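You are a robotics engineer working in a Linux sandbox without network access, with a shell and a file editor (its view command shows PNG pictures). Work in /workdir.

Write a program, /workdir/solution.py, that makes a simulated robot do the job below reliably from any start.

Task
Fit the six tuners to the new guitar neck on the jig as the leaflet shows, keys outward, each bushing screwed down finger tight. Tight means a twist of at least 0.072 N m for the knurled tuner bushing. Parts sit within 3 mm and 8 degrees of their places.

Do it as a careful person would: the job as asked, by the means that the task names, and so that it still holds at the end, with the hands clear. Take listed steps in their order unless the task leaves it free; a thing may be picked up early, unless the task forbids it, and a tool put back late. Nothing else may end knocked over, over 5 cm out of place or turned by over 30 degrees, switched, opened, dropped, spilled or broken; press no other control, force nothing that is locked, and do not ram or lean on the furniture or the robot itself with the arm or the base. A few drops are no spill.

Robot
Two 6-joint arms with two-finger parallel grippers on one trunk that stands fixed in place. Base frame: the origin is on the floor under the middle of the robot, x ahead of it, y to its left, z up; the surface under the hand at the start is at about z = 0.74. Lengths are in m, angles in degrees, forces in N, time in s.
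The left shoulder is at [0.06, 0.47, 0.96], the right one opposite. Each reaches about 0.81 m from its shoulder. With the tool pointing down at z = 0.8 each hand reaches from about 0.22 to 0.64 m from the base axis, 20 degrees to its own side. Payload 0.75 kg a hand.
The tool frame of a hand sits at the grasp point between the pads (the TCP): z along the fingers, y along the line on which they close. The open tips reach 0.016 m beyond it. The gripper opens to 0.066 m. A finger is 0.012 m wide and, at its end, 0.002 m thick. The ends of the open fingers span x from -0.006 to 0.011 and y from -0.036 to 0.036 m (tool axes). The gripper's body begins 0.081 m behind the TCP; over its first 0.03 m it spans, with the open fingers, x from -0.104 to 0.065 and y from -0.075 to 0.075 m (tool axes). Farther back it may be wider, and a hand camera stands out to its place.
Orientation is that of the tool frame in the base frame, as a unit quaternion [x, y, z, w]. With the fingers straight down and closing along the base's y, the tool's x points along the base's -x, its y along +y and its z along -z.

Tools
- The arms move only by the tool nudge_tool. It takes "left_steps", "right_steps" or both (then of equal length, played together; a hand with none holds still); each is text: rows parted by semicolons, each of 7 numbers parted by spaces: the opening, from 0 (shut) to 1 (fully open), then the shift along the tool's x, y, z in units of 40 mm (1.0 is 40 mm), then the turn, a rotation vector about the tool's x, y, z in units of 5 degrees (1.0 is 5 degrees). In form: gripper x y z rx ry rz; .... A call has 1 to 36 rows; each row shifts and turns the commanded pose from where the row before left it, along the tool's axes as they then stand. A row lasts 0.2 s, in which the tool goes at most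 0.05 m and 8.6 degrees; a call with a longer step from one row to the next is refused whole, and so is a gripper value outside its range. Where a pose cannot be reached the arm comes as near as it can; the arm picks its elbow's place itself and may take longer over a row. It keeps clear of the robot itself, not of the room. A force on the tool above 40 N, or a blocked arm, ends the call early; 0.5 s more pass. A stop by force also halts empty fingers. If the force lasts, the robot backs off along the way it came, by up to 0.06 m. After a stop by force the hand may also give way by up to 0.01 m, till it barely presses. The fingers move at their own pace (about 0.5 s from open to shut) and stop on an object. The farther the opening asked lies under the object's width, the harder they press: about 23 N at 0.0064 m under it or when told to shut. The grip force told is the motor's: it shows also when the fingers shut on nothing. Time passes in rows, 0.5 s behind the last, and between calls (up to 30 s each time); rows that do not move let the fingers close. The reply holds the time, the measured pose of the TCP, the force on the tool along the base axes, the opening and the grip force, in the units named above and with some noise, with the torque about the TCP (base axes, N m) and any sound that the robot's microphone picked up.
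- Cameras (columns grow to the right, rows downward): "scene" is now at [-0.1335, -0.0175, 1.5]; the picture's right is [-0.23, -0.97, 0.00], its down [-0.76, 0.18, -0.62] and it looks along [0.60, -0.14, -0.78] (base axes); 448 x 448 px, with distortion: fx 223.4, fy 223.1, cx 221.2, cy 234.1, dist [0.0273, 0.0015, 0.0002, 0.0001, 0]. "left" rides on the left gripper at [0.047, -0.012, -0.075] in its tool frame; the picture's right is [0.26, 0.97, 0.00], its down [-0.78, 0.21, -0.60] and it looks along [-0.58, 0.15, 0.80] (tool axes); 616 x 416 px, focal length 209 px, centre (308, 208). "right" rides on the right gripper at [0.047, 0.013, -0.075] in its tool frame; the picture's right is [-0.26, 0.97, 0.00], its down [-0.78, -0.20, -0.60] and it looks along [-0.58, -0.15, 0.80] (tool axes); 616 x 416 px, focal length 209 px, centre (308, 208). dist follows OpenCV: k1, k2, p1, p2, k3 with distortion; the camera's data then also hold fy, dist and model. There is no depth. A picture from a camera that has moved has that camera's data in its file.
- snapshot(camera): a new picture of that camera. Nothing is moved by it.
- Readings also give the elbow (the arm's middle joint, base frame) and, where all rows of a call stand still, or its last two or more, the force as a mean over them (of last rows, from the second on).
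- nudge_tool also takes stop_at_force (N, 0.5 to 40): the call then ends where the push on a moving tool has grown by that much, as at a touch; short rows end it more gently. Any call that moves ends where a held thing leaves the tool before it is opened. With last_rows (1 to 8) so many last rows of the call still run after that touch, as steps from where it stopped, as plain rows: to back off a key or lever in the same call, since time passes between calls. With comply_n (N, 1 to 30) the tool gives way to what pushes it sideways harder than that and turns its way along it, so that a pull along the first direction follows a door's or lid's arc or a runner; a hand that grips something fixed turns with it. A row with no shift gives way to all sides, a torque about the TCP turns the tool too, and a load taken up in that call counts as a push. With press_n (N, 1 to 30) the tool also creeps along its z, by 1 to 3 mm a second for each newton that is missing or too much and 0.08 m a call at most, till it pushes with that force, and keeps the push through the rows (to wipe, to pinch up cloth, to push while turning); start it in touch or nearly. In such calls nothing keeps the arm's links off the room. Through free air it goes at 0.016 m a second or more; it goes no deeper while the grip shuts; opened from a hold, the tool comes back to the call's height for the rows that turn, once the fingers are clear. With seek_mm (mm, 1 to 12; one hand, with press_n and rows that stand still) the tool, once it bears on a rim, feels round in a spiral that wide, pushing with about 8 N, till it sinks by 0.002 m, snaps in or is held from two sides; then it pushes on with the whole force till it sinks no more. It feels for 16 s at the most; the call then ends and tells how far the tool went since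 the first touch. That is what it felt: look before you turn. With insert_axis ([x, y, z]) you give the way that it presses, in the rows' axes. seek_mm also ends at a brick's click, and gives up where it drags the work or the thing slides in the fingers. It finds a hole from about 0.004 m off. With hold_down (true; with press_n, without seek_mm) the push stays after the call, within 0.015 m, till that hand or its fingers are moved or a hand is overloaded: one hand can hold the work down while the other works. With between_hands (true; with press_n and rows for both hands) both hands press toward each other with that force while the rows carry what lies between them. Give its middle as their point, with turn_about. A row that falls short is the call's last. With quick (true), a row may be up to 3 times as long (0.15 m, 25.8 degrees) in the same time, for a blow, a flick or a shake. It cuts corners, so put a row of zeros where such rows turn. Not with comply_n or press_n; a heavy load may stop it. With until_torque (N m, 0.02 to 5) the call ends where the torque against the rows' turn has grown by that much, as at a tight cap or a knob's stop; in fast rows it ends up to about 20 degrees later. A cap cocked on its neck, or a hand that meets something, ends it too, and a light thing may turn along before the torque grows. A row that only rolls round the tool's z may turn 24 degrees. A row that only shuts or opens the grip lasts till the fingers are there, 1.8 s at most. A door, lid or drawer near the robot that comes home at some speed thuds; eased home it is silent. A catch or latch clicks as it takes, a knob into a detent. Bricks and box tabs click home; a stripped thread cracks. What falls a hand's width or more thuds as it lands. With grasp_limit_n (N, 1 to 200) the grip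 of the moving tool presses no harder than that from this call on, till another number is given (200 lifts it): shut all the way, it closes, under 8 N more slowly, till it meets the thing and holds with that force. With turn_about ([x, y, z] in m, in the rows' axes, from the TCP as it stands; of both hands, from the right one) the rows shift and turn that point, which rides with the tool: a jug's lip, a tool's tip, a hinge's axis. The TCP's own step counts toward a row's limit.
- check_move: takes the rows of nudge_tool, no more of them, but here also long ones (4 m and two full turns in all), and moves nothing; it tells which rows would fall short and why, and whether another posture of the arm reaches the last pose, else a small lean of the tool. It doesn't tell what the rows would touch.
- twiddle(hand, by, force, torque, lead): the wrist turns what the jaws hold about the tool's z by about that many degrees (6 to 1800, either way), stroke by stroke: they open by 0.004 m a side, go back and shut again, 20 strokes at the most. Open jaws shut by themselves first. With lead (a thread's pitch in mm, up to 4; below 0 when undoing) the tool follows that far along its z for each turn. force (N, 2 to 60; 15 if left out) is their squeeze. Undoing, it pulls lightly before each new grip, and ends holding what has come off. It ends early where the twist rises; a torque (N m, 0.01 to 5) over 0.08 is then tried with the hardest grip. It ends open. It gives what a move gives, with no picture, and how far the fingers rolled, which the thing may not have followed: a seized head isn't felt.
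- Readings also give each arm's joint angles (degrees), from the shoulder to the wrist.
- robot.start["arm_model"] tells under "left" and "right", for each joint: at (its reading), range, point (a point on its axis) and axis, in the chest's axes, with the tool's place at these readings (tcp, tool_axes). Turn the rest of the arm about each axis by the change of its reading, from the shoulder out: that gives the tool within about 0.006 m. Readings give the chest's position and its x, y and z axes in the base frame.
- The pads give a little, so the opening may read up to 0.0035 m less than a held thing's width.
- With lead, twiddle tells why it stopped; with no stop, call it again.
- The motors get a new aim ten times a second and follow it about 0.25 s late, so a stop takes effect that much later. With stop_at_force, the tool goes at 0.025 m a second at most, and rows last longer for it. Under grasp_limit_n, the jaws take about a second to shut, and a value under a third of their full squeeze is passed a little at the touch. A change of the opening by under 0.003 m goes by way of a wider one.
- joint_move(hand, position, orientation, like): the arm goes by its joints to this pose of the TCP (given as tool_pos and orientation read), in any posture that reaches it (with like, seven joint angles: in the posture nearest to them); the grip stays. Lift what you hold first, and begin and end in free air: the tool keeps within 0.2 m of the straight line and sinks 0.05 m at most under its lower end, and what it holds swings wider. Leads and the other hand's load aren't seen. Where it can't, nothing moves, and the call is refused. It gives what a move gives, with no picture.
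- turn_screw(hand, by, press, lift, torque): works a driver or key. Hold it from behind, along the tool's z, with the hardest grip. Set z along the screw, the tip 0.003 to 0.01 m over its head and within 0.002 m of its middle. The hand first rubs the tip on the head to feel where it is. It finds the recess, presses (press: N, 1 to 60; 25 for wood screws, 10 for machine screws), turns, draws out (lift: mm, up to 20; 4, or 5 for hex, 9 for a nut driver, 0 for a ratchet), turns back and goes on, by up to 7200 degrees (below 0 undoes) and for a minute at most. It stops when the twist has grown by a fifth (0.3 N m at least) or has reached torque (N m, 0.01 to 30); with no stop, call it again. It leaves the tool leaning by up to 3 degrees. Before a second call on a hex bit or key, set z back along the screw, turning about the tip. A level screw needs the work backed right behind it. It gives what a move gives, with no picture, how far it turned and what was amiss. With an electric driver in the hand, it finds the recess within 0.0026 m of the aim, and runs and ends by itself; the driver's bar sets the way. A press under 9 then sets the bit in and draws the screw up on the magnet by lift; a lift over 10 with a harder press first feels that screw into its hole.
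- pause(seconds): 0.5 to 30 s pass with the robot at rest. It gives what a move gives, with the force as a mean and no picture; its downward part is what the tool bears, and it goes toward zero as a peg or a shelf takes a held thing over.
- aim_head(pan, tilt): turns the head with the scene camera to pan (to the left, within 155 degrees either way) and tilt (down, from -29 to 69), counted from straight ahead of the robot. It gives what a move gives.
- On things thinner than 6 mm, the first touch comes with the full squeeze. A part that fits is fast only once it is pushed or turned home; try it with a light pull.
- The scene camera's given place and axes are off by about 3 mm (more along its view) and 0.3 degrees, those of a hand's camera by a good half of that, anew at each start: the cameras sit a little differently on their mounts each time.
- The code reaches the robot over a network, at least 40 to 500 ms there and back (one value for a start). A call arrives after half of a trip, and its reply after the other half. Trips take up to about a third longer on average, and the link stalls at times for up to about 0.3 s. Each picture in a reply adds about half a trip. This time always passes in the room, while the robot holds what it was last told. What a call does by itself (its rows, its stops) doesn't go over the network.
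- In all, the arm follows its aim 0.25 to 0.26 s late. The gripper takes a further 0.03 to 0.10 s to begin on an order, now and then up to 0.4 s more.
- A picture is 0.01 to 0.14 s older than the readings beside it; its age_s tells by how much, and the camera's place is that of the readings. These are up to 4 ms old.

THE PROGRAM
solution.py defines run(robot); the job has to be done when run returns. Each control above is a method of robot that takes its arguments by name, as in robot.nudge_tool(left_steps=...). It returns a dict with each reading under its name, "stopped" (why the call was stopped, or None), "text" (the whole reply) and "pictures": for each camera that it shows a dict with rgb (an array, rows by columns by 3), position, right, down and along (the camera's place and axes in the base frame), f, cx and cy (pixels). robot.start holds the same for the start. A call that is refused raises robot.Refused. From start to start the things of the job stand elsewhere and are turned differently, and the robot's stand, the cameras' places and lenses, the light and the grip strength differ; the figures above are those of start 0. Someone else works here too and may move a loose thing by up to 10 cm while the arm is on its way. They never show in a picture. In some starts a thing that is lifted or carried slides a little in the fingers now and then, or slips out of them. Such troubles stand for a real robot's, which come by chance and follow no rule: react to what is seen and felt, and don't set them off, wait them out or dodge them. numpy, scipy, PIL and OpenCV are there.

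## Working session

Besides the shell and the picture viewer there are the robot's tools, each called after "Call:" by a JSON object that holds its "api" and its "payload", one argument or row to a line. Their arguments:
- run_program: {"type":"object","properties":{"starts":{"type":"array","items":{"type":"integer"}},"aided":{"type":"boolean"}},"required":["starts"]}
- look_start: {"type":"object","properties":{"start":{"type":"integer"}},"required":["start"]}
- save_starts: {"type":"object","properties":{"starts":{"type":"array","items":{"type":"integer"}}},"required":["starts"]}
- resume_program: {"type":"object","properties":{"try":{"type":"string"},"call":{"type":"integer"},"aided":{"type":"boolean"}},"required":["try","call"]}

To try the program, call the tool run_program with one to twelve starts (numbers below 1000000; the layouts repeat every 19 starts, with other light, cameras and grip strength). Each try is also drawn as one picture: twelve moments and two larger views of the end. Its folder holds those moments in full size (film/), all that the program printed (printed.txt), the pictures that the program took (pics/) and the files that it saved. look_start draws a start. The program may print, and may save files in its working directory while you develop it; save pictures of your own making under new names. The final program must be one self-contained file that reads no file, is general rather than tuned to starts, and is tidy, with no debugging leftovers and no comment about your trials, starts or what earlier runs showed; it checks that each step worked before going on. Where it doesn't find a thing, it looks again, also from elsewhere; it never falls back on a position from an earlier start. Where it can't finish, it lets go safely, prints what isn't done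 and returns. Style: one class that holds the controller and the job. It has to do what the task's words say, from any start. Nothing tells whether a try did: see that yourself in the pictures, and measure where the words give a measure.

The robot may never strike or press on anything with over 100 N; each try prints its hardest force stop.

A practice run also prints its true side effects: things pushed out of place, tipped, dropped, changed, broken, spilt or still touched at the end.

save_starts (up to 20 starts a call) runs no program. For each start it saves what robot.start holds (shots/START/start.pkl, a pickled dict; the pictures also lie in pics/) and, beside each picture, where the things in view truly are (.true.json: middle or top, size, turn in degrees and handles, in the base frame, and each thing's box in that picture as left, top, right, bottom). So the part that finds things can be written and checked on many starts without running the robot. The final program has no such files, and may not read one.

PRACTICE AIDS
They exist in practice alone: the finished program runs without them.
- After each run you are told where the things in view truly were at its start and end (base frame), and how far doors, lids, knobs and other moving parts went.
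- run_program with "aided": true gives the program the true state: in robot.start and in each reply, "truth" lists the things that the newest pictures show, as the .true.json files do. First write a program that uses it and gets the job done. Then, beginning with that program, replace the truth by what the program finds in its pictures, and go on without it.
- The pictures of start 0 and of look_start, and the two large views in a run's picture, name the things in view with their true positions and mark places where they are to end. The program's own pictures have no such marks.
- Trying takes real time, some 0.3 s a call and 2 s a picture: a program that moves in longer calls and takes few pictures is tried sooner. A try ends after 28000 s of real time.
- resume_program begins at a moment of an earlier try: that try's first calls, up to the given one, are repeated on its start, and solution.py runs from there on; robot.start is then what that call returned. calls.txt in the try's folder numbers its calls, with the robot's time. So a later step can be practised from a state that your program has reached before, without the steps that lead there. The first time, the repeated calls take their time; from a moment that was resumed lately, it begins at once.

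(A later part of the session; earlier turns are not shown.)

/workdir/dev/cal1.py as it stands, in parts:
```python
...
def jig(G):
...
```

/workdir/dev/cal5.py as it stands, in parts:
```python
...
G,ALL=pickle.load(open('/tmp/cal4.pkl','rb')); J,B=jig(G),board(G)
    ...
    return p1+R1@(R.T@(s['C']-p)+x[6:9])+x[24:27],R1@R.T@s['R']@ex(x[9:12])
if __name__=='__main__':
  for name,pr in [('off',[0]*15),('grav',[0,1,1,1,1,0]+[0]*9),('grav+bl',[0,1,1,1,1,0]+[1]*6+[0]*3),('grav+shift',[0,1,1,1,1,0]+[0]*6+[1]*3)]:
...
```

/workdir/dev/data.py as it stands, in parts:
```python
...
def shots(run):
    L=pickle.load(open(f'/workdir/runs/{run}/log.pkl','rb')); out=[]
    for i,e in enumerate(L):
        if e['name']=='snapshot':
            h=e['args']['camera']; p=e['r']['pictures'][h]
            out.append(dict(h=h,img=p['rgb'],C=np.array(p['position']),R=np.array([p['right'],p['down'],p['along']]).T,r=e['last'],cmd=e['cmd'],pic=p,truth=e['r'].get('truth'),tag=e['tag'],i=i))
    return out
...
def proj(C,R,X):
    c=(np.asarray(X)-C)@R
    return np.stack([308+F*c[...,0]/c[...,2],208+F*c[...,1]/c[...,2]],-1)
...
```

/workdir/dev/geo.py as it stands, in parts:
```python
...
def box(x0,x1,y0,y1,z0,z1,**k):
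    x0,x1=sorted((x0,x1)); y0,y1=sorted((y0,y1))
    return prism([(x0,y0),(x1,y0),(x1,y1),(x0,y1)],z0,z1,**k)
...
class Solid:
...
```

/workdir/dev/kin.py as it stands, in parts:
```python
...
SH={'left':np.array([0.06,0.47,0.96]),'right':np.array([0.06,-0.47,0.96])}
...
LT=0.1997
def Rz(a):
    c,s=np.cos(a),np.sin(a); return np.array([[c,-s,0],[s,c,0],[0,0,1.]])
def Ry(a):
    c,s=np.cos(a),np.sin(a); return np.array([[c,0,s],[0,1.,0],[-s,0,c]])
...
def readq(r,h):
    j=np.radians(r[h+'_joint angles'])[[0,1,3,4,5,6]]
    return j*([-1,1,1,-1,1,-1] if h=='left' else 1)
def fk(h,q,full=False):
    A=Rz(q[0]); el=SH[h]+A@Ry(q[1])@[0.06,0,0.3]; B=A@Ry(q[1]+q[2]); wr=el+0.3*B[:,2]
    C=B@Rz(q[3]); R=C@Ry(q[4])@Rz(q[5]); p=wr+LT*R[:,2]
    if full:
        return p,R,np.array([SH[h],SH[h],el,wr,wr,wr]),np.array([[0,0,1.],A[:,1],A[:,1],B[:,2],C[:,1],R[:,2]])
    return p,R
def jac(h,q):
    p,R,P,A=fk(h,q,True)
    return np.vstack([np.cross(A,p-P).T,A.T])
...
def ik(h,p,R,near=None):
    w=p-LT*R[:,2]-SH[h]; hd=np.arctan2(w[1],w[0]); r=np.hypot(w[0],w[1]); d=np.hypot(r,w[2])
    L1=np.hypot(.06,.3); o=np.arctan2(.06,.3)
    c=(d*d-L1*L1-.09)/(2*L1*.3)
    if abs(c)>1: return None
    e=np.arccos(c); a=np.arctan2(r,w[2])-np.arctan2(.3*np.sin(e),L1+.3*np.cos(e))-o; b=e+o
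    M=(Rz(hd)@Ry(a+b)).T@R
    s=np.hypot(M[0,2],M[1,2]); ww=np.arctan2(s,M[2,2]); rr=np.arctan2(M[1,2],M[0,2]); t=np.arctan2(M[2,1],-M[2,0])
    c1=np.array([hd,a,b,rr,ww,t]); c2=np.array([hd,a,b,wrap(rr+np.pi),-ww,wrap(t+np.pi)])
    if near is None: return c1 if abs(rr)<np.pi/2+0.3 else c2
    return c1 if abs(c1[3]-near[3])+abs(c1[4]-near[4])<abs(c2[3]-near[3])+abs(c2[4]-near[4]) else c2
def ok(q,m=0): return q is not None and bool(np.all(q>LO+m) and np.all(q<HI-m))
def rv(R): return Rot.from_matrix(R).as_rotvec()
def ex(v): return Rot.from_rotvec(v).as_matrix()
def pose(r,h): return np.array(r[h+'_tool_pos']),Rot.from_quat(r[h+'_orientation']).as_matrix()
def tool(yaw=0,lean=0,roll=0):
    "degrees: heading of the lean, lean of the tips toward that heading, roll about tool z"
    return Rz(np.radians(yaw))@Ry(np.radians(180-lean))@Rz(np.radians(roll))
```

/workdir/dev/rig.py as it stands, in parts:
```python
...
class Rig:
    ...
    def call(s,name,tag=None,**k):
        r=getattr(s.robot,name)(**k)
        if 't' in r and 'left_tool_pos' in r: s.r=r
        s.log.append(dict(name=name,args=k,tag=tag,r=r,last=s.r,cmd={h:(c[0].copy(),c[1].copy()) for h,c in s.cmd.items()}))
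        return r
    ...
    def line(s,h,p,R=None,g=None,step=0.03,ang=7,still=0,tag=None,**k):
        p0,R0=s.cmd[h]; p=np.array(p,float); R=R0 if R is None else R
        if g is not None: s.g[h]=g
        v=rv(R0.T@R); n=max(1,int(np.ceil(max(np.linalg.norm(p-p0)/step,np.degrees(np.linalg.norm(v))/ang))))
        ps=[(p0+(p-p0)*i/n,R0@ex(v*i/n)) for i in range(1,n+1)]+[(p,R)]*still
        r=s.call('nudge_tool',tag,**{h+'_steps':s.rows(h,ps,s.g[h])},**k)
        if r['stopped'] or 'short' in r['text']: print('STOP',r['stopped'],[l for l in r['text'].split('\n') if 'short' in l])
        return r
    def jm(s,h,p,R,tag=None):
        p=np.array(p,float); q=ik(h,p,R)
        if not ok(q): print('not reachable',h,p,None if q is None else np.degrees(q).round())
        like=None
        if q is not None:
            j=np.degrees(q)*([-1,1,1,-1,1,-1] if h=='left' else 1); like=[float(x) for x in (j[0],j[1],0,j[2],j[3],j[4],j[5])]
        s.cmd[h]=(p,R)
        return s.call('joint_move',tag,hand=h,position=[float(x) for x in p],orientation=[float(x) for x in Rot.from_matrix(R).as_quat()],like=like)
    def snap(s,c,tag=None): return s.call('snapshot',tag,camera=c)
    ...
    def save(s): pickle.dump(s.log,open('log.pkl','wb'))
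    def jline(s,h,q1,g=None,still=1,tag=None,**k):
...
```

```bash
cd /workdir/dev; cat > cal6.py <<'E'
from cal5 import *
import geo,data
keys=list(G)+['bx','by']
def board(G):
    i=G['inset'];a=G['bx'];b=G['by']
    return Solid([box(-a,a,-b,b,0,G['bth']-.0005,n=[50,34,2],label=1),box(-a+i,a-i,-b+i,b-i,G['bth']-.001,G['bth'],n=[50,34,1],label=3)])
G.update(bx=.135,by=.09)
dP=[]
for k in keys:
    G2=dict(G); G2[k]+=1e-5; dP.append(((jig(G2).P-J.P)/1e-5,(board(G2).P-B.P)/1e-5))
# linearise every picture about its own PnP pose: columns: cam(6) geometry, intrinsics(f,cx,cy,k1), bias, jig pose(3), board pose(3)
for s in ALL:
    C,R,X,U,N=s['Ct'],s['Rt'],s['X'],s['U'],s['N']; f=lambda C,R,X:((proj(C,R,X)-U)*N).sum(1); e=f(C,R,X); I=np.eye(3)*1e-6
    Jc=np.array([f(C+d,R,X)-e for d in I]+[f(C,ex(d)@R,X)-e for d in I]).T/1e-6
    Jg=np.array([f(C,R,X+1e-6*np.vstack([a[s['ms'][0][0]],b[s['ms'][1][0]]]))-e for a,b in dP]).T/1e-6
    u=U-[308,208]; un=(u*N).sum(1); isj=np.arange(len(e))<s['nb']
    pk=np.r_[J.label[s['ms'][0][0]]==2,np.zeros(len(e)-s['nb'],bool)]
    Ji=np.c_[un,N,un*(u**2).sum(1)/F**2,pk*1.,isj&~pk,~isj]
    Jo=[]
    for m,O in((isj,s['OJ']),(~isj,s['OB'])):
        Jo+=[m*(f(C,R,X+I[0])-e)/1e-6,m*(f(C,R,X+I[1])-e)/1e-6,m*(f(C,R,X+np.cross(I[2],X-O))-e)/1e-6]
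    w=np.sqrt(1/(1+(e/.4)**2)*min(1,60/len(e)))/.3
    M=np.c_[Jc,Jg,Ji,np.array(Jo).T,e]*w[:,None]; s['M']=np.linalg.qr(M,mode='r')
NG=len(keys)+7
def arm(s,x,terms):
    h=s['h']; q=s['q']; p,R,P,A=fk(h,q,True); C=s['C']; cols=[]; sg=[]; names=[]
    def rot(a,c): return np.r_[np.cross(a,C-c),a]
    Jq=[rot(A[j],P[j]) for j in range(6)]
    def add(n,c,g): cols.append(c); sg.append(g); names.append(n)
    for j in range(6): add('o%d'%j,Jq[j],.05)
    for j in range(3): add('mt%d'%j,np.r_[R[:,j],0,0,0],.002); 
    for j in range(3): add('mr%d'%j,np.r_[0,0,0,s['R'][:,j]],.003)
    if 'grav' in terms:
        for j in range(1,6): add('c%d'%j,Jq[j]*s['tau'][j],[0,.002,.004,.02,.02,.02][j])
    if 'gain' in terms:
        for j in range(6): add('g%d'%j,Jq[j]*(q[j]-[0,.5,1.3,0,.9,0][j]),.02)
    if 'sin' in terms:
        for j in range(6): add('s%d'%j,Jq[j]*np.sin(q[j]),.02); add('k%d'%j,Jq[j]*np.cos(q[j]),.02)
    if 'mt' in terms:
        for j in range(6): add('t%d'%j,Jq[j]*s['mt'][j],[.002,.002,.004,.02,.02,.02][j])
    if 'len' in terms:
        add('l1',np.r_[(P[2]-P[1])/.3,0,0,0],.003); add('l2',np.r_[A[3],0,0,0],.003); add('l3',np.r_[A[5],0,0,0],.003)
    if 'base' in terms:
        for j in range(3): add('b%d'%j,np.r_[np.eye(3)[j],0,0,0],.005)
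        for j in range(2): add('br%d'%j,rot(np.eye(3)[j],P[0]),.02)
    if 'tool' in terms:
        for j in range(2): add('tr%d'%j,rot(R[:,j],p),.03)
    return np.array(cols).T,np.array(sg),names
def solve(terms,show=False):
    grp=sorted({(s['run'],s['h']) for s in ALL}); runs=sorted({s['run'] for s in ALL})
    _,sg,names=arm(ALL[0],None,terms); na=len(sg); n=NG+6*len(runs)+na*len(grp)
    sig=np.r_[[.003]*len(keys),INTR,.3,.3,.3,np.tile([.0005,.0005,.002,.001,.001,.005],len(runs)),np.tile(sg,len(grp))]
    rows=[];rhs=[]
    for s in ALL:
        Ja=arm(s,None,terms)[0]; M=s['M']; A=np.zeros((len(M),n)); A[:,:NG]=M[:,6:6+NG]; r=runs.index(s['run']); A[:,NG+6*r:NG+6*r+6]=M[:,6+NG:12+NG]
        k=NG+6*len(runs)+na*grp.index((s['run'],s['h'])); A[:,k:k+na]=M[:,:6]@Ja
        if 'lin' not in s: 
            s['lin']=np.zeros(6)
        if (s['run'],s['h']) in X0:
            x0=X0[(s['run'],s['h'])]; p,R=fk(s['h'],s['q']); p1,R1=fk(s['h'],s['q']+x0); d=np.r_[p1+R1@R.T@(s['C']-p)-s['Ct'],rv(R1@R.T@s['R']@s['Rt'].T)]-Ja[:,:6]@x0
        else: d=np.r_[s['C']-s['Ct'],rv(s['R']@s['Rt'].T)]
        rows.append(A[:-1]); rhs.append((M[:,-1]+M[:,:6]@d)[:-1]); s['d']=d; s['k']=k; s['Ja']=Ja
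    A=np.vstack(rows)*sig; b=np.concatenate(rhs); x=-np.linalg.solve(A.T@A+np.eye(n),A.T@b); 
    chi=np.sum((A@x+b)**2)+x@x; ev=chi+np.linalg.slogdet(A.T@A+np.eye(n))[1]; x*=sig
    for i,g in enumerate(grp): k=NG+6*len(runs)+na*i; X0[g]=x[k:k+6]
    print(terms,'chi/pic %.1f evidence %.0f'%(chi/len(ALL),ev))
    if show:
        print({k:round(float(G[k]+v)*1000,2) for k,v in zip(keys,x)},x[len(keys):NG].round(4)); print(names)
        for i,g in enumerate(grp):
            k=NG+6*len(runs)+na*i; print(g[0][9:],g[1][0],' '.join('%.2f'%(v*(1000 if nm[:2] in('mt','l1','l2','l3','b0','b1','b2') else 57.3)) for v,nm in zip(x[k:k+na],names)))
    return x
X0={}; INTR=[1e-5,1e-3,1e-3,1e-5]
if __name__=='__main__':
    for i in range(3): solve([])
    for t in [['grav'],['gain'],['sin'],['mt'],['len'],['base'],['tool'],['grav','gain','mt','len','base','tool']]: solve(t); solve(t,len(t)>1)
    INTR[:]=[.01,1,1,.01]; solve(t,True)
E
python3 cal6.py | uniq
```

```text
[] chi/pic 61.0 evidence 14926
[] chi/pic 58.4 evidence 14344
[] chi/pic 58.6 evidence 14376
['grav'] chi/pic 51.5 evidence 13031
['grav'] chi/pic 51.5 evidence 13042
['gain'] chi/pic 49.3 evidence 12728
['gain'] chi/pic 49.4 evidence 12754
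['sin'] chi/pic 45.6 evidence 12207
['sin'] chi/pic 45.9 evidence 12275
['mt'] chi/pic 53.8 evidence 13746
['mt'] chi/pic 52.8 evidence 13523
['len'] chi/pic 54.6 evidence 13605
['len'] chi/pic 54.5 evidence 13572
['base'] chi/pic 40.4 evidence 10539
['base'] chi/pic 40.6 evidence 10587
['tool'] chi/pic 58.9 evidence 14512
['tool'] chi/pic 58.6 evidence 14446
['grav', 'gain', 'mt', 'len', 'base', 'tool'] chi/pic 28.4 evidence 9028
['grav', 'gain', 'mt', 'len', 'base', 'tool'] chi/pic 28.5 evidence 9063
{'ax': 10.39, 'ay': 11.4, 'w': 3.0, 'h': 3.02, 'sx': 24.03, 'sy': 42.06, 'y0': 257.19, 'stub': 5.62, 'th': 20.78, 'inset': 5.06, 'bth': 11.45, 'bx': 134.95, 'by': 89.88} [-0.    -0.     0.     0.    -0.069 -0.474  0.129]
['o0', 'o1', 'o2', 'o3', 'o4', 'o5', 'mt0', 'mt1', 'mt2', 'mr0', 'mr1', 'mr2', 'c1', 'c2', 'c3', 'c4', 'c5', 'g0', 'g1', 'g2', 'g3', 'g4', 'g5', 't0', 't1', 't2', 't3', 't4', 't5', 'l1', 'l2', 'l3', 'b0', 'b1', 'b2', 'br0', 'br1', 'tr0', 'tr1']
1 l -1.38 1.30 -0.81 3.58 2.72 -0.73 0.47 -1.19 -1.00 0.13 -0.02 0.00 -0.13 0.21 -0.59 -0.34 0.48 -0.06 0.77 0.32 -0.15 0.15 -0.01 -0.00 0.01 -0.01 0.05 0.01 0.35 -1.22 -0.79 -2.24 14.04 -2.11 2.39 0.56 -0.03 0.07 0.00
1 r 0.30 -0.80 -0.03 -1.43 1.26 1.01 -1.65 -1.06 0.27 -0.03 -0.02 0.01 0.07 -0.11 -0.09 -0.04 -0.36 -0.10 -0.28 0.08 0.19 0.13 0.01 0.01 0.00 0.00 0.00 -0.01 -0.00 0.57 0.27 0.60 0.49 1.32 -3.37 -0.33 0.27 0.15 0.14
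12 l -0.98 -0.56 -0.10 3.30 0.25 -1.72 -1.51 -0.63 0.27 0.04 0.02 0.03 0.08 -0.07 -0.28 -0.08 0.85 -0.05 -0.37 0.08 -0.03 0.04 -0.00 -0.01 -0.00 -0.00 -0.01 0.01 0.03 0.05 -0.42 0.61 0.84 -3.38 -0.57 0.45 0.06 -0.11 -0.04
12 r 0.21 0.88 -0.02 -1.72 0.00 -0.85 -0.48 0.58 -0.61 0.04 0.03 -0.00 0.03 -0.07 -0.41 -0.43 -1.80 0.39 -0.37 -0.11 0.02 -0.27 0.03 0.02 -0.01 -0.01 0.07 0.02 1.67 1.43 -1.11 -1.38 -1.56 0.14 -0.57 0.32 -0.65 -0.16 -0.11
6 l 1.02 0.58 -0.58 -3.62 0.12 -1.57 -2.19 -1.01 1.01 -0.06 0.05 -0.04 -0.03 -0.03 0.12 0.02 -0.31 -0.18 0.08 -0.03 0.13 0.06 0.01 0.00 -0.00 0.01 -0.09 -0.02 -0.16 0.66 1.08 2.27 -3.93 3.42 0.15 -0.12 -0.05 0.05 -0.08
6 r 1.49 -0.31 -0.78 -4.41 -0.55 -5.62 -1.62 1.31 -0.03 -0.01 0.03 -0.06 0.02 0.11 0.19 -0.07 -2.00 -0.19 -0.04 0.07 0.13 -0.03 0.00 -0.00 0.00 0.00 -0.04 -0.00 -0.51 0.53 1.79 -0.08 -5.75 1.30 -0.65 -0.34 0.25 -0.17 -0.07
7 l 0.79 0.25 -0.02 -2.46 -0.21 -2.96 0.92 -0.20 -0.23 0.01 -0.01 -0.03 -0.01 -0.04 0.09 0.16 -0.01 -0.00 0.03 0.02 0.04 0.05 0.00 -0.00 0.00 -0.00 0.04 -0.00 0.09 0.16 0.10 -0.52 -2.08 3.29 1.65 -0.20 0.01 0.12 0.08
7 r 0.89 0.71 -0.07 -2.16 0.09 -2.45 -0.24 -0.72 0.55 0.02 -0.01 -0.03 -0.02 -0.09 0.20 0.12 1.82 -0.10 -0.25 -0.31 0.01 -0.11 -0.02 -0.01 0.00 -0.00 -0.02 0.01 0.09 1.21 1.04 1.24 -3.16 0.26 -2.43 -0.07 -0.47 0.04 -0.02
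['grav', 'gain', 'mt', 'len', 'base', 'tool'] chi/pic 28.5 evidence 9082
{'ax': 10.39, 'ay': 11.4, 'w': 3.0, 'h': 3.02, 'sx': 24.04, 'sy': 42.06, 'y0': 257.19, 'stub': 5.62, 'th': 20.77, 'inset': 5.06, 'bth': 11.43, 'bx': 134.94, 'by': 89.87} [-0.001 -0.008 -0.04   0.    -0.067 -0.465  0.156]
['o0', 'o1', 'o2', 'o3', 'o4', 'o5', 'mt0', 'mt1', 'mt2', 'mr0', 'mr1', 'mr2', 'c1', 'c2', 'c3', 'c4', 'c5', 'g0', 'g1', 'g2', 'g3', 'g4', 'g5', 't0', 't1', 't2', 't3', 't4', 't5', 'l1', 'l2', 'l3', 'b0', 'b1', 'b2', 'br0', 'br1', 'tr0', 'tr1']
1 l -1.37 1.26 -0.79 3.59 2.73 -0.74 0.41 -1.19 -0.97 0.13 -0.02 0.00 -0.12 0.20 -0.59 -0.33 0.47 -0.05 0.74 0.33 -0.15 0.15 -0.01 -0.00 0.01 -0.01 0.04 0.01 0.36 -1.21 -0.91 -2.17 14.08 -2.16 2.39 0.57 -0.02 0.07 0.01
1 r 0.28 -0.80 -0.04 -1.43 1.26 1.02 -1.73 -1.08 0.30 -0.02 -0.02 0.01 0.06 -0.10 -0.10 -0.06 -0.37 -0.08 -0.25 0.09 0.18 0.13 0.02 0.01 -0.00 0.00 0.00 -0.01 0.00 0.48 0.09 0.68 0.65 1.46 -3.47 -0.34 0.27 0.15 0.15
12 l -0.97 -0.57 -0.10 3.30 0.26 -1.72 -1.56 -0.60 0.28 0.03 0.02 0.02 0.08 -0.07 -0.29 -0.09 0.98 -0.04 -0.39 0.09 -0.02 0.05 0.00 -0.01 -0.00 -0.00 -0.01 0.01 0.07 0.06 -0.54 0.63 0.90 -3.40 -0.62 0.46 0.08 -0.12 -0.03
12 r 0.18 0.84 -0.04 -1.72 0.02 -0.85 -0.54 0.57 -0.60 0.04 0.02 -0.00 0.03 -0.06 -0.40 -0.44 -1.77 0.42 -0.34 -0.08 0.03 -0.26 0.03 0.02 -0.01 -0.01 0.07 0.02 1.68 1.23 -1.30 -1.35 -1.35 0.45 -0.68 0.30 -0.64 -0.16 -0.11
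6 l 1.02 0.57 -0.59 -3.62 0.12 -1.56 -2.25 -1.01 1.06 -0.06 0.06 -0.04 -0.03 -0.03 0.12 0.02 -0.13 -0.17 0.08 -0.01 0.13 0.07 0.01 0.00 -0.00 0.01 -0.08 -0.02 -0.17 0.62 0.99 2.38 -3.81 3.44 0.25 -0.11 -0.04 0.05 -0.07
6 r 1.47 -0.29 -0.81 -4.41 -0.55 -5.62 -1.65 1.27 0.03 -0.01 0.03 -0.06 0.02 0.11 0.20 -0.06 -2.05 -0.19 -0.06 0.08 0.14 -0.02 0.00 0.00 0.00 0.00 -0.05 -0.00 -0.45 0.61 1.86 0.08 -6.00 1.31 -0.50 -0.34 0.23 -0.17 -0.09
7 l 0.80 0.27 -0.06 -2.46 -0.21 -2.96 0.86 -0.18 -0.19 0.01 -0.01 -0.04 -0.01 -0.04 0.09 0.16 0.01 0.00 0.03 0.03 0.05 0.06 0.01 -0.00 0.00 -0.00 0.04 -0.00 0.11 0.17 0.06 -0.43 -2.16 3.28 1.77 -0.19 0.02 0.13 0.07
7 r 0.90 0.68 -0.05 -2.16 0.09 -2.44 -0.31 -0.73 0.60 0.02 -0.01 -0.03 -0.02 -0.10 0.23 0.12 1.94 -0.09 -0.26 -0.30 0.02 -0.10 -0.02 -0.01 0.00 -0.00 -0.03 0.01 0.12 1.22 1.01 1.34 -3.11 0.25 -2.48 -0.08 -0.47 0.03 -0.01
```

```bash
cd /workdir/dev; sed 's|w=np.sqrt(1/(1+(e/.4)\*\*2)\*min(1,60/len(e)))/.3|w=np.sqrt(1/(1+(e/.4)**2)*min(1,60/len(e)))/.3*np.where(np.r_[J.label[s["ms"][0][0]],B.label[s["ms"][1][0]]]==1,0.05,1)|' cal6.py > /tmp/cal6b.py; cat >> /tmp/cal6b.py <<'E'
    INTR[:]=[1e-5,1e-3,1e-3,1e-5]
    for t in (['base','grav'],['base','gain'],['base','len'],['base','mt'],['base','sin'],['base','grav','gain']): solve(t); solve(t)
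    x=solve(['base','grav'],True)
E
PYTHONPATH=/workdir/dev python3 /tmp/cal6b.py > /tmp/o.txt; grep chi /tmp/o.txt | awk 'NR%2==1'; tail -10 /tmp/o.txt
```

```text
Traceback (most recent call last):
  File "/tmp/cal6b.py", line 1, in <module>
    from cal5 import *
  File "/workdir/dev/cal5.py", line 1, in <module>
    from cal1 import *
  File "/workdir/dev/cal1.py", line 2, in <module>
    from data import *; from geo import *
    ^^^^^^^^^^^^^^^^^^
  File "/workdir/dev/data.py", line 1, in <module>
    import pickle,numpy as np,cv2,sys
ModuleNotFoundError: No module named 'cv2'
```

```bash
cd /workdir/dev; echo $PYTHONPATH; cp /tmp/cal6b.py .; python3 cal6b.py > /tmp/o.txt; grep chi /tmp/o.txt | awk 'NR%2==1'; tail -10 /tmp/o.txt
```

```text
[] chi/pic 38.8 evidence 9894
[] chi/pic 37.8 evidence 9656
['grav'] chi/pic 32.4 evidence 8686
['gain'] chi/pic 31.1 evidence 8589
['sin'] chi/pic 28.5 evidence 8293
['mt'] chi/pic 32.9 evidence 9002
['len'] chi/pic 35.5 evidence 9256
['base'] chi/pic 27.2 evidence 7527
['tool'] chi/pic 37.7 evidence 9724
['grav', 'gain', 'mt', 'len', 'base', 'tool'] chi/pic 17.3 evidence 6414
['base', 'grav'] chi/pic 23.5 evidence 6906
['base', 'gain'] chi/pic 23.1 evidence 6988
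['base', 'len'] chi/pic 26.1 evidence 7381
['base', 'mt'] chi/pic 23.0 evidence 7006
['base', 'sin'] chi/pic 19.8 evidence 6553
['base', 'grav', 'gain'] chi/pic 20.2 evidence 6518
['base', 'grav'] chi/pic 23.6 evidence 6937
{'ax': 10.4, 'ay': 11.42, 'w': 2.97, 'h': 2.86, 'sx': 24.04, 'sy': 42.07, 'y0': 256.93, 'stub': 5.65, 'th': 21.42, 'inset': 5.06, 'bth': 11.83, 'bx': 135.07, 'by': 90.06} [-0.    -0.    -0.    -0.    -0.022 -0.343 -0.086]
['o0', 'o1', 'o2', 'o3', 'o4', 'o5', 'mt0', 'mt1', 'mt2', 'mr0', 'mr1', 'mr2', 'c1', 'c2', 'c3', 'c4', 'c5', 'b0', 'b1', 'b2', 'br0', 'br1']
1 l -1.30 0.86 0.06 3.62 2.68 -0.77 0.21 -1.35 -3.24 0.18 -0.03 0.03 -0.04 0.02 -0.33 -0.46 -2.11 12.08 -1.49 0.21 0.22 -0.39
1 r 0.27 -0.53 0.15 -1.43 1.19 1.03 -1.72 -0.85 1.84 0.04 -0.15 -0.10 0.01 -0.07 -0.15 0.01 1.29 2.10 1.60 -1.84 -0.23 0.27
12 l -0.96 -0.37 0.11 3.29 0.23 -1.72 -1.35 -0.78 1.07 -0.06 0.10 0.09 0.02 -0.03 -0.20 -0.10 0.14 1.35 -3.70 -1.10 0.37 0.03
12 r 0.65 -1.18 0.36 -1.70 0.14 -0.87 -0.41 0.45 -3.09 -0.01 0.17 0.08 0.03 -0.10 -0.41 -0.13 -2.08 0.96 0.20 -1.84 -0.79 0.48
6 l 1.13 0.34 -0.40 -3.61 0.15 -1.55 -1.98 -0.96 3.67 -0.14 -0.00 -0.09 0.00 -0.06 0.03 -0.01 -0.51 -2.81 2.57 -0.09 -0.23 -0.13
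6 r 1.35 -0.39 0.07 -4.41 -0.48 -5.64 -1.42 0.90 -1.95 -0.05 0.21 0.09 0.01 -0.09 -0.27 -0.12 -2.27 -3.09 3.58 -2.78 -0.33 0.24
7 l 0.81 0.09 0.06 -2.47 -0.20 -2.98 0.96 -0.06 -0.68 0.07 -0.10 -0.08 -0.00 -0.05 0.10 0.12 0.23 -2.17 2.79 1.54 -0.21 0.01
7 r 0.76 0.73 -0.60 -2.18 0.17 -2.48 -0.06 -0.55 1.44 -0.04 -0.05 -0.06 -0.01 -0.03 0.16 0.11 0.19 -2.69 1.41 -0.31 -0.25 -0.30
```

```bash
cd /workdir/dev
cat > /tmp/t.py <<'E'
import sys; sys.path.insert(0,'/workdir/dev')
from data import *
from scipy.optimize import least_squares
D=[]
for run in ['004_start1','004_start6','004_start7','004_start12']:
    for s in shots(run):
        if s['h']!='scene': D.append((s['h'],readq(s['r'],s['h']),*pose(s['r'],s['h']),s['r']))
def f(x):
    o=[]
    for h,q,p,R,r in D:
        A=Rz(q[0]); el=SH[h]+[x[4],0,x[5]]+A@Ry(q[1])@[0.06+x[0],0,0.3+x[1]]; B=A@Ry(q[1]+q[2]); wr=el+(0.3+x[2])*B[:,2]
        o.append(np.r_[wr+(LT+x[3])*R[:,2]-p,(el-r[h+'_elbow'])*0.1])
    return np.ravel(o)
o=least_squares(f,np.zeros(6)); print(o.x*1000,o.fun.reshape(-1,6).std(0)*1000)
am=pickle.load(open('/workdir/shots/0/start.pkl','rb'))['arm_model']
for h in am:
    P=np.array(am[h]['point']); print(np.linalg.norm(P[3]-P[1]),np.linalg.norm(P[5]-P[3]),np.linalg.norm(am[h]['tcp']-P[5]))
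print(np.std([r['chest position'] for *_,r in D],0),np.std([r['chest axes'] for *_,r in D],0).ravel()*1000)
E
python3 /tmp/t.py
```

```text
[-0.46  -0.04  -0.034  0.053  0.023  0.029] [0.236 0.264 0.285 0.151 0.142 0.152]
0.3058022400179567 0.2999798326554637 0.19972105547487976
0.3058461050920871 0.30005622806400806 0.19982594926585484
[0. 0. 0.] [0. 0. 0. 0. 0. 0. 0. 0. 0.]
```

```bash
cd /workdir; sed -i 's/\[0.06,0,0.3\]/[0.05955,0,0.3]/; s/np.hypot(.06,.3); o=np.arctan2(.06,.3)/np.hypot(.05955,.3); o=np.arctan2(.05955,.3)/' dev/kin.py
cat > solution.py <<'E'
import sys; sys.path.insert(0,'/workdir/dev')
from rig import *
def run(robot):
    g=Rig(robot)
    try: job(g)
    finally: g.save()
def job(g):
    TR=g.r['truth']; T={t['name']:np.array(t['centre']) for t in TR}
    B=T['tuner board']; J=B+[0.07,-0.205,0]
    rng=np.random.default_rng(1)
    park={'left':([0.30,0.50,1.0],tool(0)),'right':([0.30,-0.50,1.0],tool(0))}
    for h in park: g.jm(h,*park[h])
    def views(h,tg,n,dist,zmin,tag):
        pic=g.robot.start['pictures'][h]; p0,R0=pose(g.robot.start,h)
        cp=R0.T@(pic['position']-p0); cR=R0.T@np.array([pic['right'],pic['down'],pic['along']]).T
        for i in range(n):
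            q0=ik(h,*g.cmd[h],readq(g.r,h))
            hd=np.degrees(np.arctan2(tg[1]-SH[h][1],tg[0]-SH[h][0]))
            for k in range(3000):
                R=tool(hd+rng.normal()*40,rng.uniform(-35,45),rng.uniform(-160,160))
                ray=cR@[rng.uniform(-.25,.25),rng.uniform(-.45,-.15),1]; ray/=np.linalg.norm(ray)
                p=tg-R@(cp+ray*dist*rng.uniform(1,1.2))
                if R[2,2]>-0.6 or p[2]<zmin: continue
                if min((p+R@[x,y,-.081])[2] for x in(-.104,.065) for y in (-.075,.075))<0.83: continue
                if max((p+R@[x,y,-.081])[0] for x in(-.104,.065) for y in (-.075,.075))>J[0]+0.08: continue
                q=ik(h,p+[0,0,.006],R)
                if not ok(q,0.08) or q[2]<0.45 or abs(q[4])<0.3 or abs(q[3])>1.3: continue
                break
            else: continue
            up=lambda c:(c[0]+[0,0,max(0,.90-c[0][2])],c[1])
            qa,qb=ik(h,*up(g.cmd[h]),q0),ik(h,*up(fk(h,q)),q)
            if not(ok(qa) and ok(qb)): continue
            g.jline(h,qa,still=0); g.jline(h,qb,still=0); g.jline(h,q,still=2); g.snap(h,tag=tag)
    h='left'
    views(h,B,4,.25,.88,'cal'); views(h,J,3,.22,.88,'cal')
    tun=[t for t in TR if t['name']=='machine head tuner']; bus=[t for t in TR if 'bushing' in t['name']]
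    near=lambda t:np.linalg.norm(np.array(t['centre'])-B-[-.03,.05,0])
    for grp,f,n in ((tun,lambda t:t['centre'][2]>.77,7),(tun,lambda t:t['tilt']>10,4),(tun,lambda t:t['centre'][2]==.76,4),(bus,lambda t:t['tilt']>60,4),(bus,lambda t:t['centre'][2]>.755,3)):
        c=sorted([t for t in grp if f(t)],key=lambda t:near(t)-t['tilt']*.003)
        if c: views(h,np.array(c[0]['centre']),n,.105 if grp is tun else .11,.83,c[0])
    g.line(h,g.cmd[h][0]+[0,0,.05])
    for name,(p,R) in dict(A=([.45,.2,.88],tool(-30)),B=([.56,.02,.85],tool(-42,42))).items():
        q=ik(h,np.array(p),R); g.jline(h,q,still=3); d=np.radians([.08,.2,.15,.15,.15,.15])
        for sgn,n in ((1,10),(-1,14),(1,12)):
            for i in range(n):
                q=q+sgn*d; g.jline(h,q,still=0,tag=name)
            g.call('pause',name+'p',seconds=2.0)
        g.line(h,g.cmd[h][0]+[-.03,0.03,.05])
    for o in (1,.75,.5,.3,.2,.1,0):
        g.jm(h,np.array([.3,.45,1.05]),tool(0,80)) if o==1 else None
        g.line(h,g.cmd[h][0],g=o,still=3); g.snap(h,tag=('finger',o))
    g.jm(h,*park[h])
    h='right'; N=T['new guitar neck']
    views(h,J,4,.2,.88,'cal'); views(h,N+[0,.24,.01],7,.13,.85,'head'); views(h,N+[0,0,.01],3,.15,.85,'neck'); views(h,N+[0,-.27,.01],3,.15,.85,'heel'); views(h,J+[0,-.51,0],3,.12,.83,'cradle')
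    g.jm(h,np.array([.3,-.45,1.05]),tool(0,80))
    for o in (1,.75,.5,.3,.2,.1,0):
        g.line(h,g.cmd[h][0],g=o,still=3); g.snap(h,tag=('finger',o))
E
```

```text
(no output)
```

Call:
{"api": "run_program", "payload": {
  "starts": [0,9,16],
  "aided": true
}}

```text
start 0: the program ran to its end; ended at 251 s after 212 calls; force stops 0; side effects: none; picture: runs/005_start0/film.png
truly, at the start (base frame, m): machine head tuner middle [0.489, 0.169, 0.772], turned 178.0 degrees; machine head tuner middle [0.64, 0.23, 0.76], turned -125.0 degrees; machine head tuner middle [0.295, -0.042, 0.76], turned 162.0 degrees; machine head tuner middle [0.413, 0.078, 0.772], turned -175.0 degrees; machine head tuner middle [0.469, -0.096, 0.76], turned -177.0 degrees; machine head tuner middle [0.305, 0.087, 0.76], turned -148.0 degrees; new guitar neck middle [0.391, -0.296, 0.781], turned -91.0 degrees; knurled tuner bushing middle [0.34, 0.263, 0.747], turned 8.0 degrees; knurled tuner bushing middle [0.391, 0.304, 0.748], turned -148.0 degrees; knurled tuner bushing middle [0.435, 0.238, 0.76], turned -23.0 degrees; knurled tuner bushing middle [0.319, 0.179, 0.748], turned -39.0 degrees; knurled tuner bushing middle [0.502, 0.285, 0.748], turned -179.0 degrees; knurled tuner bushing middle [0.449, 0.177, 0.76], turned 36.0 degrees; tuner board middle [0.475, 0.165, 0.749], turned -90.0 degrees; neck board middle [0.391, -0.319, 0.756], turned -91.0 degrees; tuner jig middle [0.545, -0.275, 0.759], turned -90.0 degrees
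truly, at the end (base frame, m): machine head tuner middle [0.489, 0.169, 0.772], turned 178.0 degrees; machine head tuner middle [0.64, 0.23, 0.76], turned -125.0 degrees; machine head tuner middle [0.295, -0.042, 0.76], turned 162.0 degrees; machine head tuner middle [0.413, 0.078, 0.772], turned -175.0 degrees; machine head tuner middle [0.469, -0.096, 0.76], turned -177.0 degrees; machine head tuner middle [0.305, 0.087, 0.76], turned -148.0 degrees; new guitar neck middle [0.391, -0.296, 0.781], turned -91.0 degrees; neck board middle [0.391, -0.319, 0.756], turned -91.0 degrees; tuner jig middle [0.545, -0.275, 0.759], turned -90.0 degrees; tuner board middle [0.475, 0.165, 0.749], turned -90.0 degrees

start 9: the program ran to its end; ended at 313 s after 208 calls; force stops 0; side effects: none; picture: runs/005_start9/film.png
truly, at the start (base frame, m): machine head tuner middle [0.416, 0.184, 0.747], turned -100.0 degrees; machine head tuner middle [0.426, 0.363, 0.772], turned 104.0 degrees; machine head tuner middle [0.344, 0.293, 0.76], turned -167.0 degrees; machine head tuner middle [0.677, 0.266, 0.765], turned 136.0 degrees; machine head tuner middle [0.478, 0.209, 0.76], turned -76.0 degrees; machine head tuner middle [0.703, 0.345, 0.76], turned -25.0 degrees; new guitar neck middle [0.454, -0.171, 0.781], turned -90.0 degrees; knurled tuner bushing middle [0.51, 0.457, 0.748], turned -80.0 degrees; knurled tuner bushing middle [0.384, 0.411, 0.747], turned 45.0 degrees; knurled tuner bushing middle [0.365, 0.108, 0.748], turned 116.0 degrees; knurled tuner bushing middle [0.34, 0.233, 0.748], turned -136.0 degrees; knurled tuner bushing middle [0.438, 0.457, 0.748], turned -46.0 degrees; knurled tuner bushing middle [0.655, 0.421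, 0.747], turned 173.0 degrees; tuner board middle [0.525, 0.315, 0.749], turned -90.0 degrees; neck board middle [0.454, -0.193, 0.756], turned -90.0 degrees; tuner jig middle [0.595, -0.125, 0.759], turned -90.0 degrees
truly, at the end (base frame, m): machine head tuner middle [0.416, 0.184, 0.747], turned -100.0 degrees; machine head tuner middle [0.426, 0.363, 0.772], turned 104.0 degrees; machine head tuner middle [0.344, 0.293, 0.76], turned -167.0 degrees; machine head tuner middle [0.677, 0.266, 0.765], turned 136.0 degrees; machine head tuner middle [0.478, 0.209, 0.76], turned -76.0 degrees; machine head tuner middle [0.703, 0.345, 0.76], turned -25.0 degrees; new guitar neck middle [0.454, -0.171, 0.781], turned -90.0 degrees; tuner board middle [0.525, 0.315, 0.749], turned -90.0 degrees; neck board middle [0.454, -0.193, 0.756], turned -90.0 degrees

start 16: the program ran to its end; ended at 279 s after 208 calls; force stops 0; side effects: none; picture: runs/005_start16/film.png
truly, at the start (base frame, m): machine head tuner middle [0.509, 0.216, 0.772], turned 173.0 degrees; machine head tuner middle [0.616, 0.261, 0.772], turned 171.0 degrees; machine head tuner middle [0.546, 0.36, 0.76], turned -64.0 degrees; machine head tuner middle [0.371, 0.164, 0.751], turned 152.0 degrees; machine head tuner middle [0.468, 0.354, 0.76], turned -174.0 degrees; machine head tuner middle [0.662, 0.186, 0.772], turned -67.0 degrees; new guitar neck middle [0.427, -0.251, 0.781], turned -90.0 degrees; knurled tuner bushing middle [0.439, 0.323, 0.747], turned 79.0 degrees; knurled tuner bushing middle [0.502, -0.082, 0.748], turned -150.0 degrees; knurled tuner bushing middle [0.355, 0.033, 0.748], turned -43.0 degrees; knurled tuner bushing middle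 [0.582, 0.314, 0.748], turned -27.0 degrees; knurled tuner bushing middle [0.656, 0.257, 0.76], turned -95.0 degrees; tuner board middle [0.55, 0.209, 0.749], turned -86.0 degrees; neck board middle [0.427, -0.274, 0.756], turned -90.0 degrees
truly, at the end (base frame, m): machine head tuner middle [0.509, 0.216, 0.772], turned 173.0 degrees; machine head tuner middle [0.616, 0.261, 0.772], turned 171.0 degrees; machine head tuner middle [0.546, 0.36, 0.76], turned -64.0 degrees; machine head tuner middle [0.371, 0.164, 0.751], turned 152.0 degrees; machine head tuner middle [0.468, 0.354, 0.76], turned -174.0 degrees; machine head tuner middle [0.662, 0.186, 0.772], turned -67.0 degrees; new guitar neck middle [0.427, -0.251, 0.781], turned -90.0 degrees; neck board middle [0.427, -0.274, 0.756], turned -90.0 degrees
```

```bash
cd /workdir/dev; cat > /tmp/t.py <<'E'
import sys; sys.path.insert(0,'/workdir/dev')
from data import *
np.set_printoptions(precision=2,suppress=True,linewidth=200)
L=pickle.load(open('/workdir/runs/005_start0/log.pkl','rb'))
h='left'
def qread(r):
    q=readq(r,h); p,R=pose(r,h)
    for _ in range(2):
        p1,R1=fk(h,q); J=jac(h,q); W=np.r_[[1/.0001]*3,[1/.001]*3]
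        q=q+np.linalg.lstsq(np.vstack([J*W[:,None],np.eye(6)/.0005]),np.r_[np.r_[p-p1,rv(R@R1.T)]*W,(readq(r,h)-q)/.0005],rcond=None)[0]
    return q
for name in 'AB':
    q0=None
    for i,e in enumerate(L):
        if e['tag'] in(name,name+'p'):
            r=e['r']; q=qread(r); qc=ik(h,*e['cmd'][h],q)
            if q0 is None: q0=qc; print(np.degrees(q0))
            tau=jac(h,q).T@np.r_[r[h+'_force'],r[h+'_ft_torque']]
            if name=='A' or i%2 or len(e['tag'])>1: print(e['tag'],'%.1f'%np.degrees(qc-q0)[1],np.degrees(q-q0),np.degrees(qc-q),tau)
E
python3 /tmp/t.py
```

```text
[-34.62  29.06  83.68   0.15  67.76  -4.55]
A 0.0 [-0.07  1.45 -0.19 -0.27  0.34  0.23] [ 0.07 -1.45  0.19  0.27 -0.34 -0.23] [-0.36 -0.24 -3.82 -0.31 -2.67 -0.08]
A 0.2 [-0.04  1.45  0.27  0.17  0.27  0.22] [ 0.12 -1.25 -0.12 -0.02 -0.12 -0.07] [-0.16  1.4   0.5  -0.06 -0.43 -0.03]
A 0.4 [0.18 1.47 0.44 0.18 0.33 0.46] [-0.02 -1.07 -0.14  0.12 -0.03 -0.16] [-0.41  0.44 -0.68 -0.11 -0.87  0.01]
A 0.6 [0.18 1.46 0.51 0.45 0.43 0.46] [ 0.06 -0.86 -0.06 -0.    0.02 -0.01] [ 0.08 -0.72 -2.38 -0.03 -1.43  0.  ]
A 0.8 [0.19 1.43 0.61 0.55 0.53 0.45] [ 0.13 -0.63 -0.01  0.05  0.07  0.15] [-0.29 -1.29 -2.13 -0.27 -1.05 -0.06]
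A 1.0 [0.32 1.43 0.7  0.68 0.92 0.55] [ 0.08 -0.43  0.05  0.07 -0.17  0.2 ] [ 0.43 -0.79  0.43  0.11  0.49 -0.07]
A 1.2 [0.42 1.45 0.9  0.64 0.92 1.14] [ 0.06 -0.25  0.    0.26 -0.02 -0.24] [-0.48 -1.75 -0.64 -0.32  0.09 -0.06]
A 1.4 [0.44 1.72 1.02 1.03 0.94 1.22] [ 0.12 -0.32  0.03  0.02  0.11 -0.17] [ 0.11 -1.47 -1.02 -0.07 -0.19 -0.06]
A 1.6 [0.62 1.71 1.76 1.06 0.91 1.34] [ 0.02 -0.11 -0.56  0.14  0.29 -0.14] [-0.36 -1.95 -1.54 -0.24 -0.11 -0.05]
A 1.8 [0.89 1.96 1.86 1.12 1.04 1.63] [-0.17 -0.16 -0.51  0.23  0.31 -0.28] [-0.06 -0.27  0.54 -0.08  0.37 -0.03]
Ap 1.8 [0.89 2.02 1.86 1.21 1.07 1.62] [-0.17 -0.22 -0.51  0.14  0.28 -0.27] [ 0.06 -0.71  0.46 -0.12  0.51 -0.06]
A 1.6 [0.88 2.05 1.83 1.23 1.24 1.54] [-0.24 -0.45 -0.63 -0.03 -0.04 -0.34] [ 0.03 -0.52  0.35  0.09  0.7   0.02]
A 1.4 [0.8  2.05 1.83 1.23 1.03 1.44] [-0.24 -0.65 -0.78 -0.18  0.02 -0.39] [ 0.11  0.14  1.35 -0.02  1.14 -0.03]
A 1.2 [0.7  2.07 1.61 0.94 1.02 1.13] [-0.22 -0.87 -0.71 -0.04 -0.12 -0.23] [0.02 0.94 2.75 0.1  1.68 0.02]
A 1.0 [0.6  2.08 1.5  0.85 0.71 0.96] [-0.2  -1.08 -0.75 -0.1   0.04 -0.21] [-0.01  0.9   1.54  0.17  0.93  0.08]
A 0.8 [0.53 2.04 1.41 0.85 0.62 0.94] [-0.21 -1.24 -0.81 -0.25 -0.02 -0.34] [-0.22  1.03  0.13  0.05 -0.12  0.05]
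A 0.6 [0.32 2.05 0.93 0.74 0.63 0.34] [-0.08 -1.45 -0.48 -0.29 -0.18  0.11] [-0.17  1.91  1.63  0.04  0.39  0.01]
A 0.4 [0.14 2.04 0.8  0.74 0.62 0.22] [ 0.02 -1.64 -0.5  -0.44 -0.32  0.08] [0.14 2.07 1.83 0.22 0.29 0.07]
A 0.2 [0.14 2.05 0.73 0.35 0.34 0.33] [-0.06 -1.85 -0.58 -0.2  -0.19 -0.18] [ 0.16  2.53  0.43  0.19 -0.71  0.03]
A 0.0 [ 0.14  2.06  0.5  -0.04  0.32  0.33] [-0.14 -2.06 -0.5   0.04 -0.32 -0.33] [-0.17  2.79  1.14  0.09 -0.29  0.04]
A -0.2 [-0.01  1.84  0.37  0.03 -0.01  0.14] [-0.07 -2.04 -0.52 -0.18 -0.14 -0.29] [ 0.25  2.21 -0.03  0.03 -0.91 -0.03]
A -0.4 [ 0.02  1.65  0.31 -0.36  0.01 -0.06] [-0.18 -2.05 -0.61  0.06 -0.31 -0.24] [ 0.29  2.88  0.61  0.29 -0.83  0.1 ]
A -0.6 [-0.08  1.17  0.35 -0.46 -0.25 -0.17] [-0.16 -1.77 -0.8   0.01 -0.2  -0.28] [ 0.04  2.41 -0.33  0.15 -1.07  0.01]
A -0.8 [-0.28  0.93  0.29 -0.45 -0.68 -0.37] [-0.04 -1.73 -0.89 -0.15  0.08 -0.23] [ 0.42  1.61 -1.46  0.03 -1.59 -0.04]
A -1.0 [-0.27  0.86  0.13 -0.74 -0.56 -0.58] [-0.13 -1.86 -0.88 -0.01 -0.19 -0.17] [ 0.03  2.33  0.54  0.21 -0.54  0.09]
Ap -1.0 [-0.28  0.8   0.02 -0.76 -0.57 -0.58] [-0.12 -1.8  -0.77  0.01 -0.18 -0.17] [-0.01  2.55  0.86 -0.04 -0.43 -0.01]
A -0.8 [-0.28  0.74  0.04 -0.54 -0.65 -0.65] [-0.04 -1.54 -0.64 -0.06  0.05  0.05] [ 0.35  2.04 -0.04  0.02 -1.12 -0.04]
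A -0.6 [-0.28  0.73  0.03 -0.54 -0.64 -0.65] [ 0.04 -1.33 -0.48  0.09  0.19  0.2 ] [ 0.38  0.19 -2.77  0.02 -2.26 -0.03]
A -0.4 [-0.3   0.73  0.04 -0.27 -0.25 -0.37] [ 0.14 -1.13 -0.34 -0.03 -0.05  0.07] [ 0.03  0.68  0.48 -0.14 -0.13 -0.06]
A -0.2 [-0.18  0.71  0.09 -0.25 -0.28 -0.16] [ 0.1  -0.91 -0.24  0.1   0.13  0.01] [-0.4  -0.82 -2.04 -0.12 -1.07 -0.01]
A 0.0 [-0.17  0.71  0.19 -0.15 -0.06 -0.17] [ 0.17 -0.71 -0.19  0.15  0.06  0.17] [ 0.05 -1.53 -2.22 -0.11 -1.07 -0.09]
A 0.2 [-0.11  0.71  0.5  -0.08 -0.07  0.23] [ 0.19 -0.51 -0.35  0.23  0.22 -0.08] [-0.54 -1.05 -1.88 -0.37 -0.99 -0.06]
A 0.4 [ 0.02  0.71  0.79  0.05 -0.07  0.25] [ 0.14 -0.31 -0.49  0.25  0.37  0.05] [ 0.13 -1.34 -1.6  -0.11 -0.59 -0.1 ]
A 0.6 [0.18 0.94 0.82 0.11 0.35 0.33] [ 0.06 -0.34 -0.37  0.34  0.1   0.12] [-0.1   0.11  2.44 -0.08  1.57 -0.03]
A 0.8 [0.22 1.   1.09 0.55 0.23 0.74] [ 0.1  -0.2  -0.49  0.05  0.37 -0.14] [-0.08 -1.62 -1.14 -0.1  -0.18 -0.02]
A 1.0 [0.22 1.21 1.12 0.78 0.35 0.54] [ 0.18 -0.21 -0.37 -0.03  0.4   0.21] [ 0.16 -1.83 -1.32  0.01 -0.18 -0.05]
A 1.2 [0.29 1.33 1.33 0.74 0.35 0.64] [ 0.19 -0.13 -0.43  0.16  0.55  0.26] [ 0.15 -1.65 -0.8  -0.04 -0.05 -0.04]
A 1.4 [0.38 1.98 1.34 1.05 0.92 1.13] [ 0.18 -0.58 -0.29  0.    0.13 -0.08] [ 0.   -0.36  1.6  -0.15  1.12 -0.08]
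Ap 1.4 [0.44 2.04 1.29 1.06 1.01 1.12] [ 0.12 -0.64 -0.24 -0.01  0.04 -0.07] [-0.29 -0.39  1.54 -0.27  1.12 -0.07]
[-41.9   48.3   65.13   0.12  25.07   0.18]
B 0.0 [-0.24  0.8  -0.21  0.37  0.44 -0.28] [ 0.24 -0.8   0.21 -0.37 -0.44  0.28] [-0.17 -1.79 -0.17  0.08  0.43  0.08]
B 0.4 [ 0.02  1.18 -0.16  0.38  0.61  0.11] [ 0.14 -0.78  0.46 -0.08 -0.31  0.19] [-0.5  -2.52 -1.43 -0.   -0.55  0.04]
B 0.8 [0.2  1.42 0.48 0.58 0.53 0.52] [ 0.12 -0.62  0.12  0.02  0.07  0.08] [ 0.38 -3.01 -1.89  0.06 -0.65  0.02]
B 1.2 [0.34 1.63 1.48 0.78 0.43 0.72] [ 0.14 -0.43 -0.58  0.12  0.47  0.18] [ 0.45 -2.28 -1.63  0.   -0.52 -0.06]
B 1.6 [0.51 2.09 1.64 1.37 0.91 1.01] [ 0.13 -0.49 -0.44 -0.17  0.29  0.19] [-0.75 -2.3  -0.33  0.04  0.05  0.11]
Bp 1.8 [0.62 2.34 1.65 1.46 1.19 1.2 ] [ 0.1  -0.54 -0.3  -0.11  0.16  0.15] [ 0.21 -1.57  0.09 -0.09  0.23 -0.11]
B 1.4 [0.61 2.35 1.64 1.36 1.39 1.2 ] [-0.05 -0.95 -0.59 -0.31 -0.34 -0.15] [-0.39  0.99  2.66  0.07  1.53  0.13]
B 1.0 [0.53 2.39 1.18 1.18 0.63 0.31] [-0.13 -1.39 -0.43 -0.43  0.12  0.44] [ 0.33 -0.71 -1.09  0.16 -0.41  0.09]
B 0.6 [0.47 2.38 0.76 0.76 0.62 0.3 ] [-0.23 -1.78 -0.31 -0.31 -0.17  0.15] [ 0.25  1.04 -0.67  0.02 -0.48  0.  ]
B 0.2 [0.24 2.33 0.76 0.06 0.42 0.3 ] [-0.16 -2.13 -0.61  0.09 -0.27 -0.15] [-0.24  3.3   1.18  0.07  0.19  0.07]
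B -0.2 [ 0.06  2.14  0.37  0.28  0.31 -0.19] [-0.14 -2.34 -0.52 -0.43 -0.46  0.04] [0.   3.86 1.22 0.08 0.01 0.07]
B -0.6 [-0.02  1.97 -0.17 -0.82  0.21  0.12] [-0.22 -2.57 -0.28  0.37 -0.66 -0.57] [-0.03  4.08  1.89  0.14  0.41  0.11]
B -1.0 [-0.22  1.49 -0.28 -0.73 -0.4  -0.38] [-0.18 -2.49 -0.47 -0.02 -0.35 -0.37] [-0.34  4.4   1.54  0.08  0.27  0.1 ]
Bp -1.0 [-0.23  1.42 -0.33 -0.75 -0.47 -0.41] [-0.17 -2.42 -0.42  0.   -0.28 -0.34] [-0.37  2.78 -0.3   0.08 -0.6   0.1 ]
B -0.8 [-0.24  1.38 -0.33 -0.75 -0.58 -0.4 ] [-0.08 -2.18 -0.27  0.15 -0.02 -0.2 ] [ 0.31  1.84 -1.12  0.05 -0.88  0.02]
B -0.4 [-0.22  1.32 -0.24 -1.03 -0.19  0.51] [ 0.06 -1.72 -0.06  0.73 -0.11 -0.81] [-0.52  0.85 -1.51  0.03 -1.27  0.08]
B 0.0 [-0.1   1.31  0.06 -0.02 -0.08  0.21] [ 0.1  -1.31 -0.06  0.02  0.08 -0.21] [ 0.16 -0.76 -2.29 -0.08 -1.2  -0.08]
B 0.4 [ 0.08  1.31  0.47 -0.11  0.33  0.83] [ 0.08 -0.91 -0.17  0.41 -0.03 -0.53] [ 0.28 -1.67 -2.23 -0.05 -1.05 -0.07]
B 0.8 [0.16 1.34 0.95 0.46 0.6  1.  ] [ 0.16 -0.54 -0.35  0.14 -0.   -0.4 ] [ 0.1  -2.39 -2.04 -0.07 -0.68 -0.08]
B 1.2 [0.39 1.59 1.27 0.46 0.82 1.5 ] [ 0.09 -0.39 -0.37  0.44  0.08 -0.6 ] [ 0.75 -1.25  0.3  -0.07  0.28 -0.14]
Bp 1.4 [0.54 1.81 1.36 0.47 0.82 1.81] [ 0.02 -0.41 -0.31  0.58  0.23 -0.76] [-0.14 -1.43 -0.74 -0.01 -0.3  -0.  ]
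```

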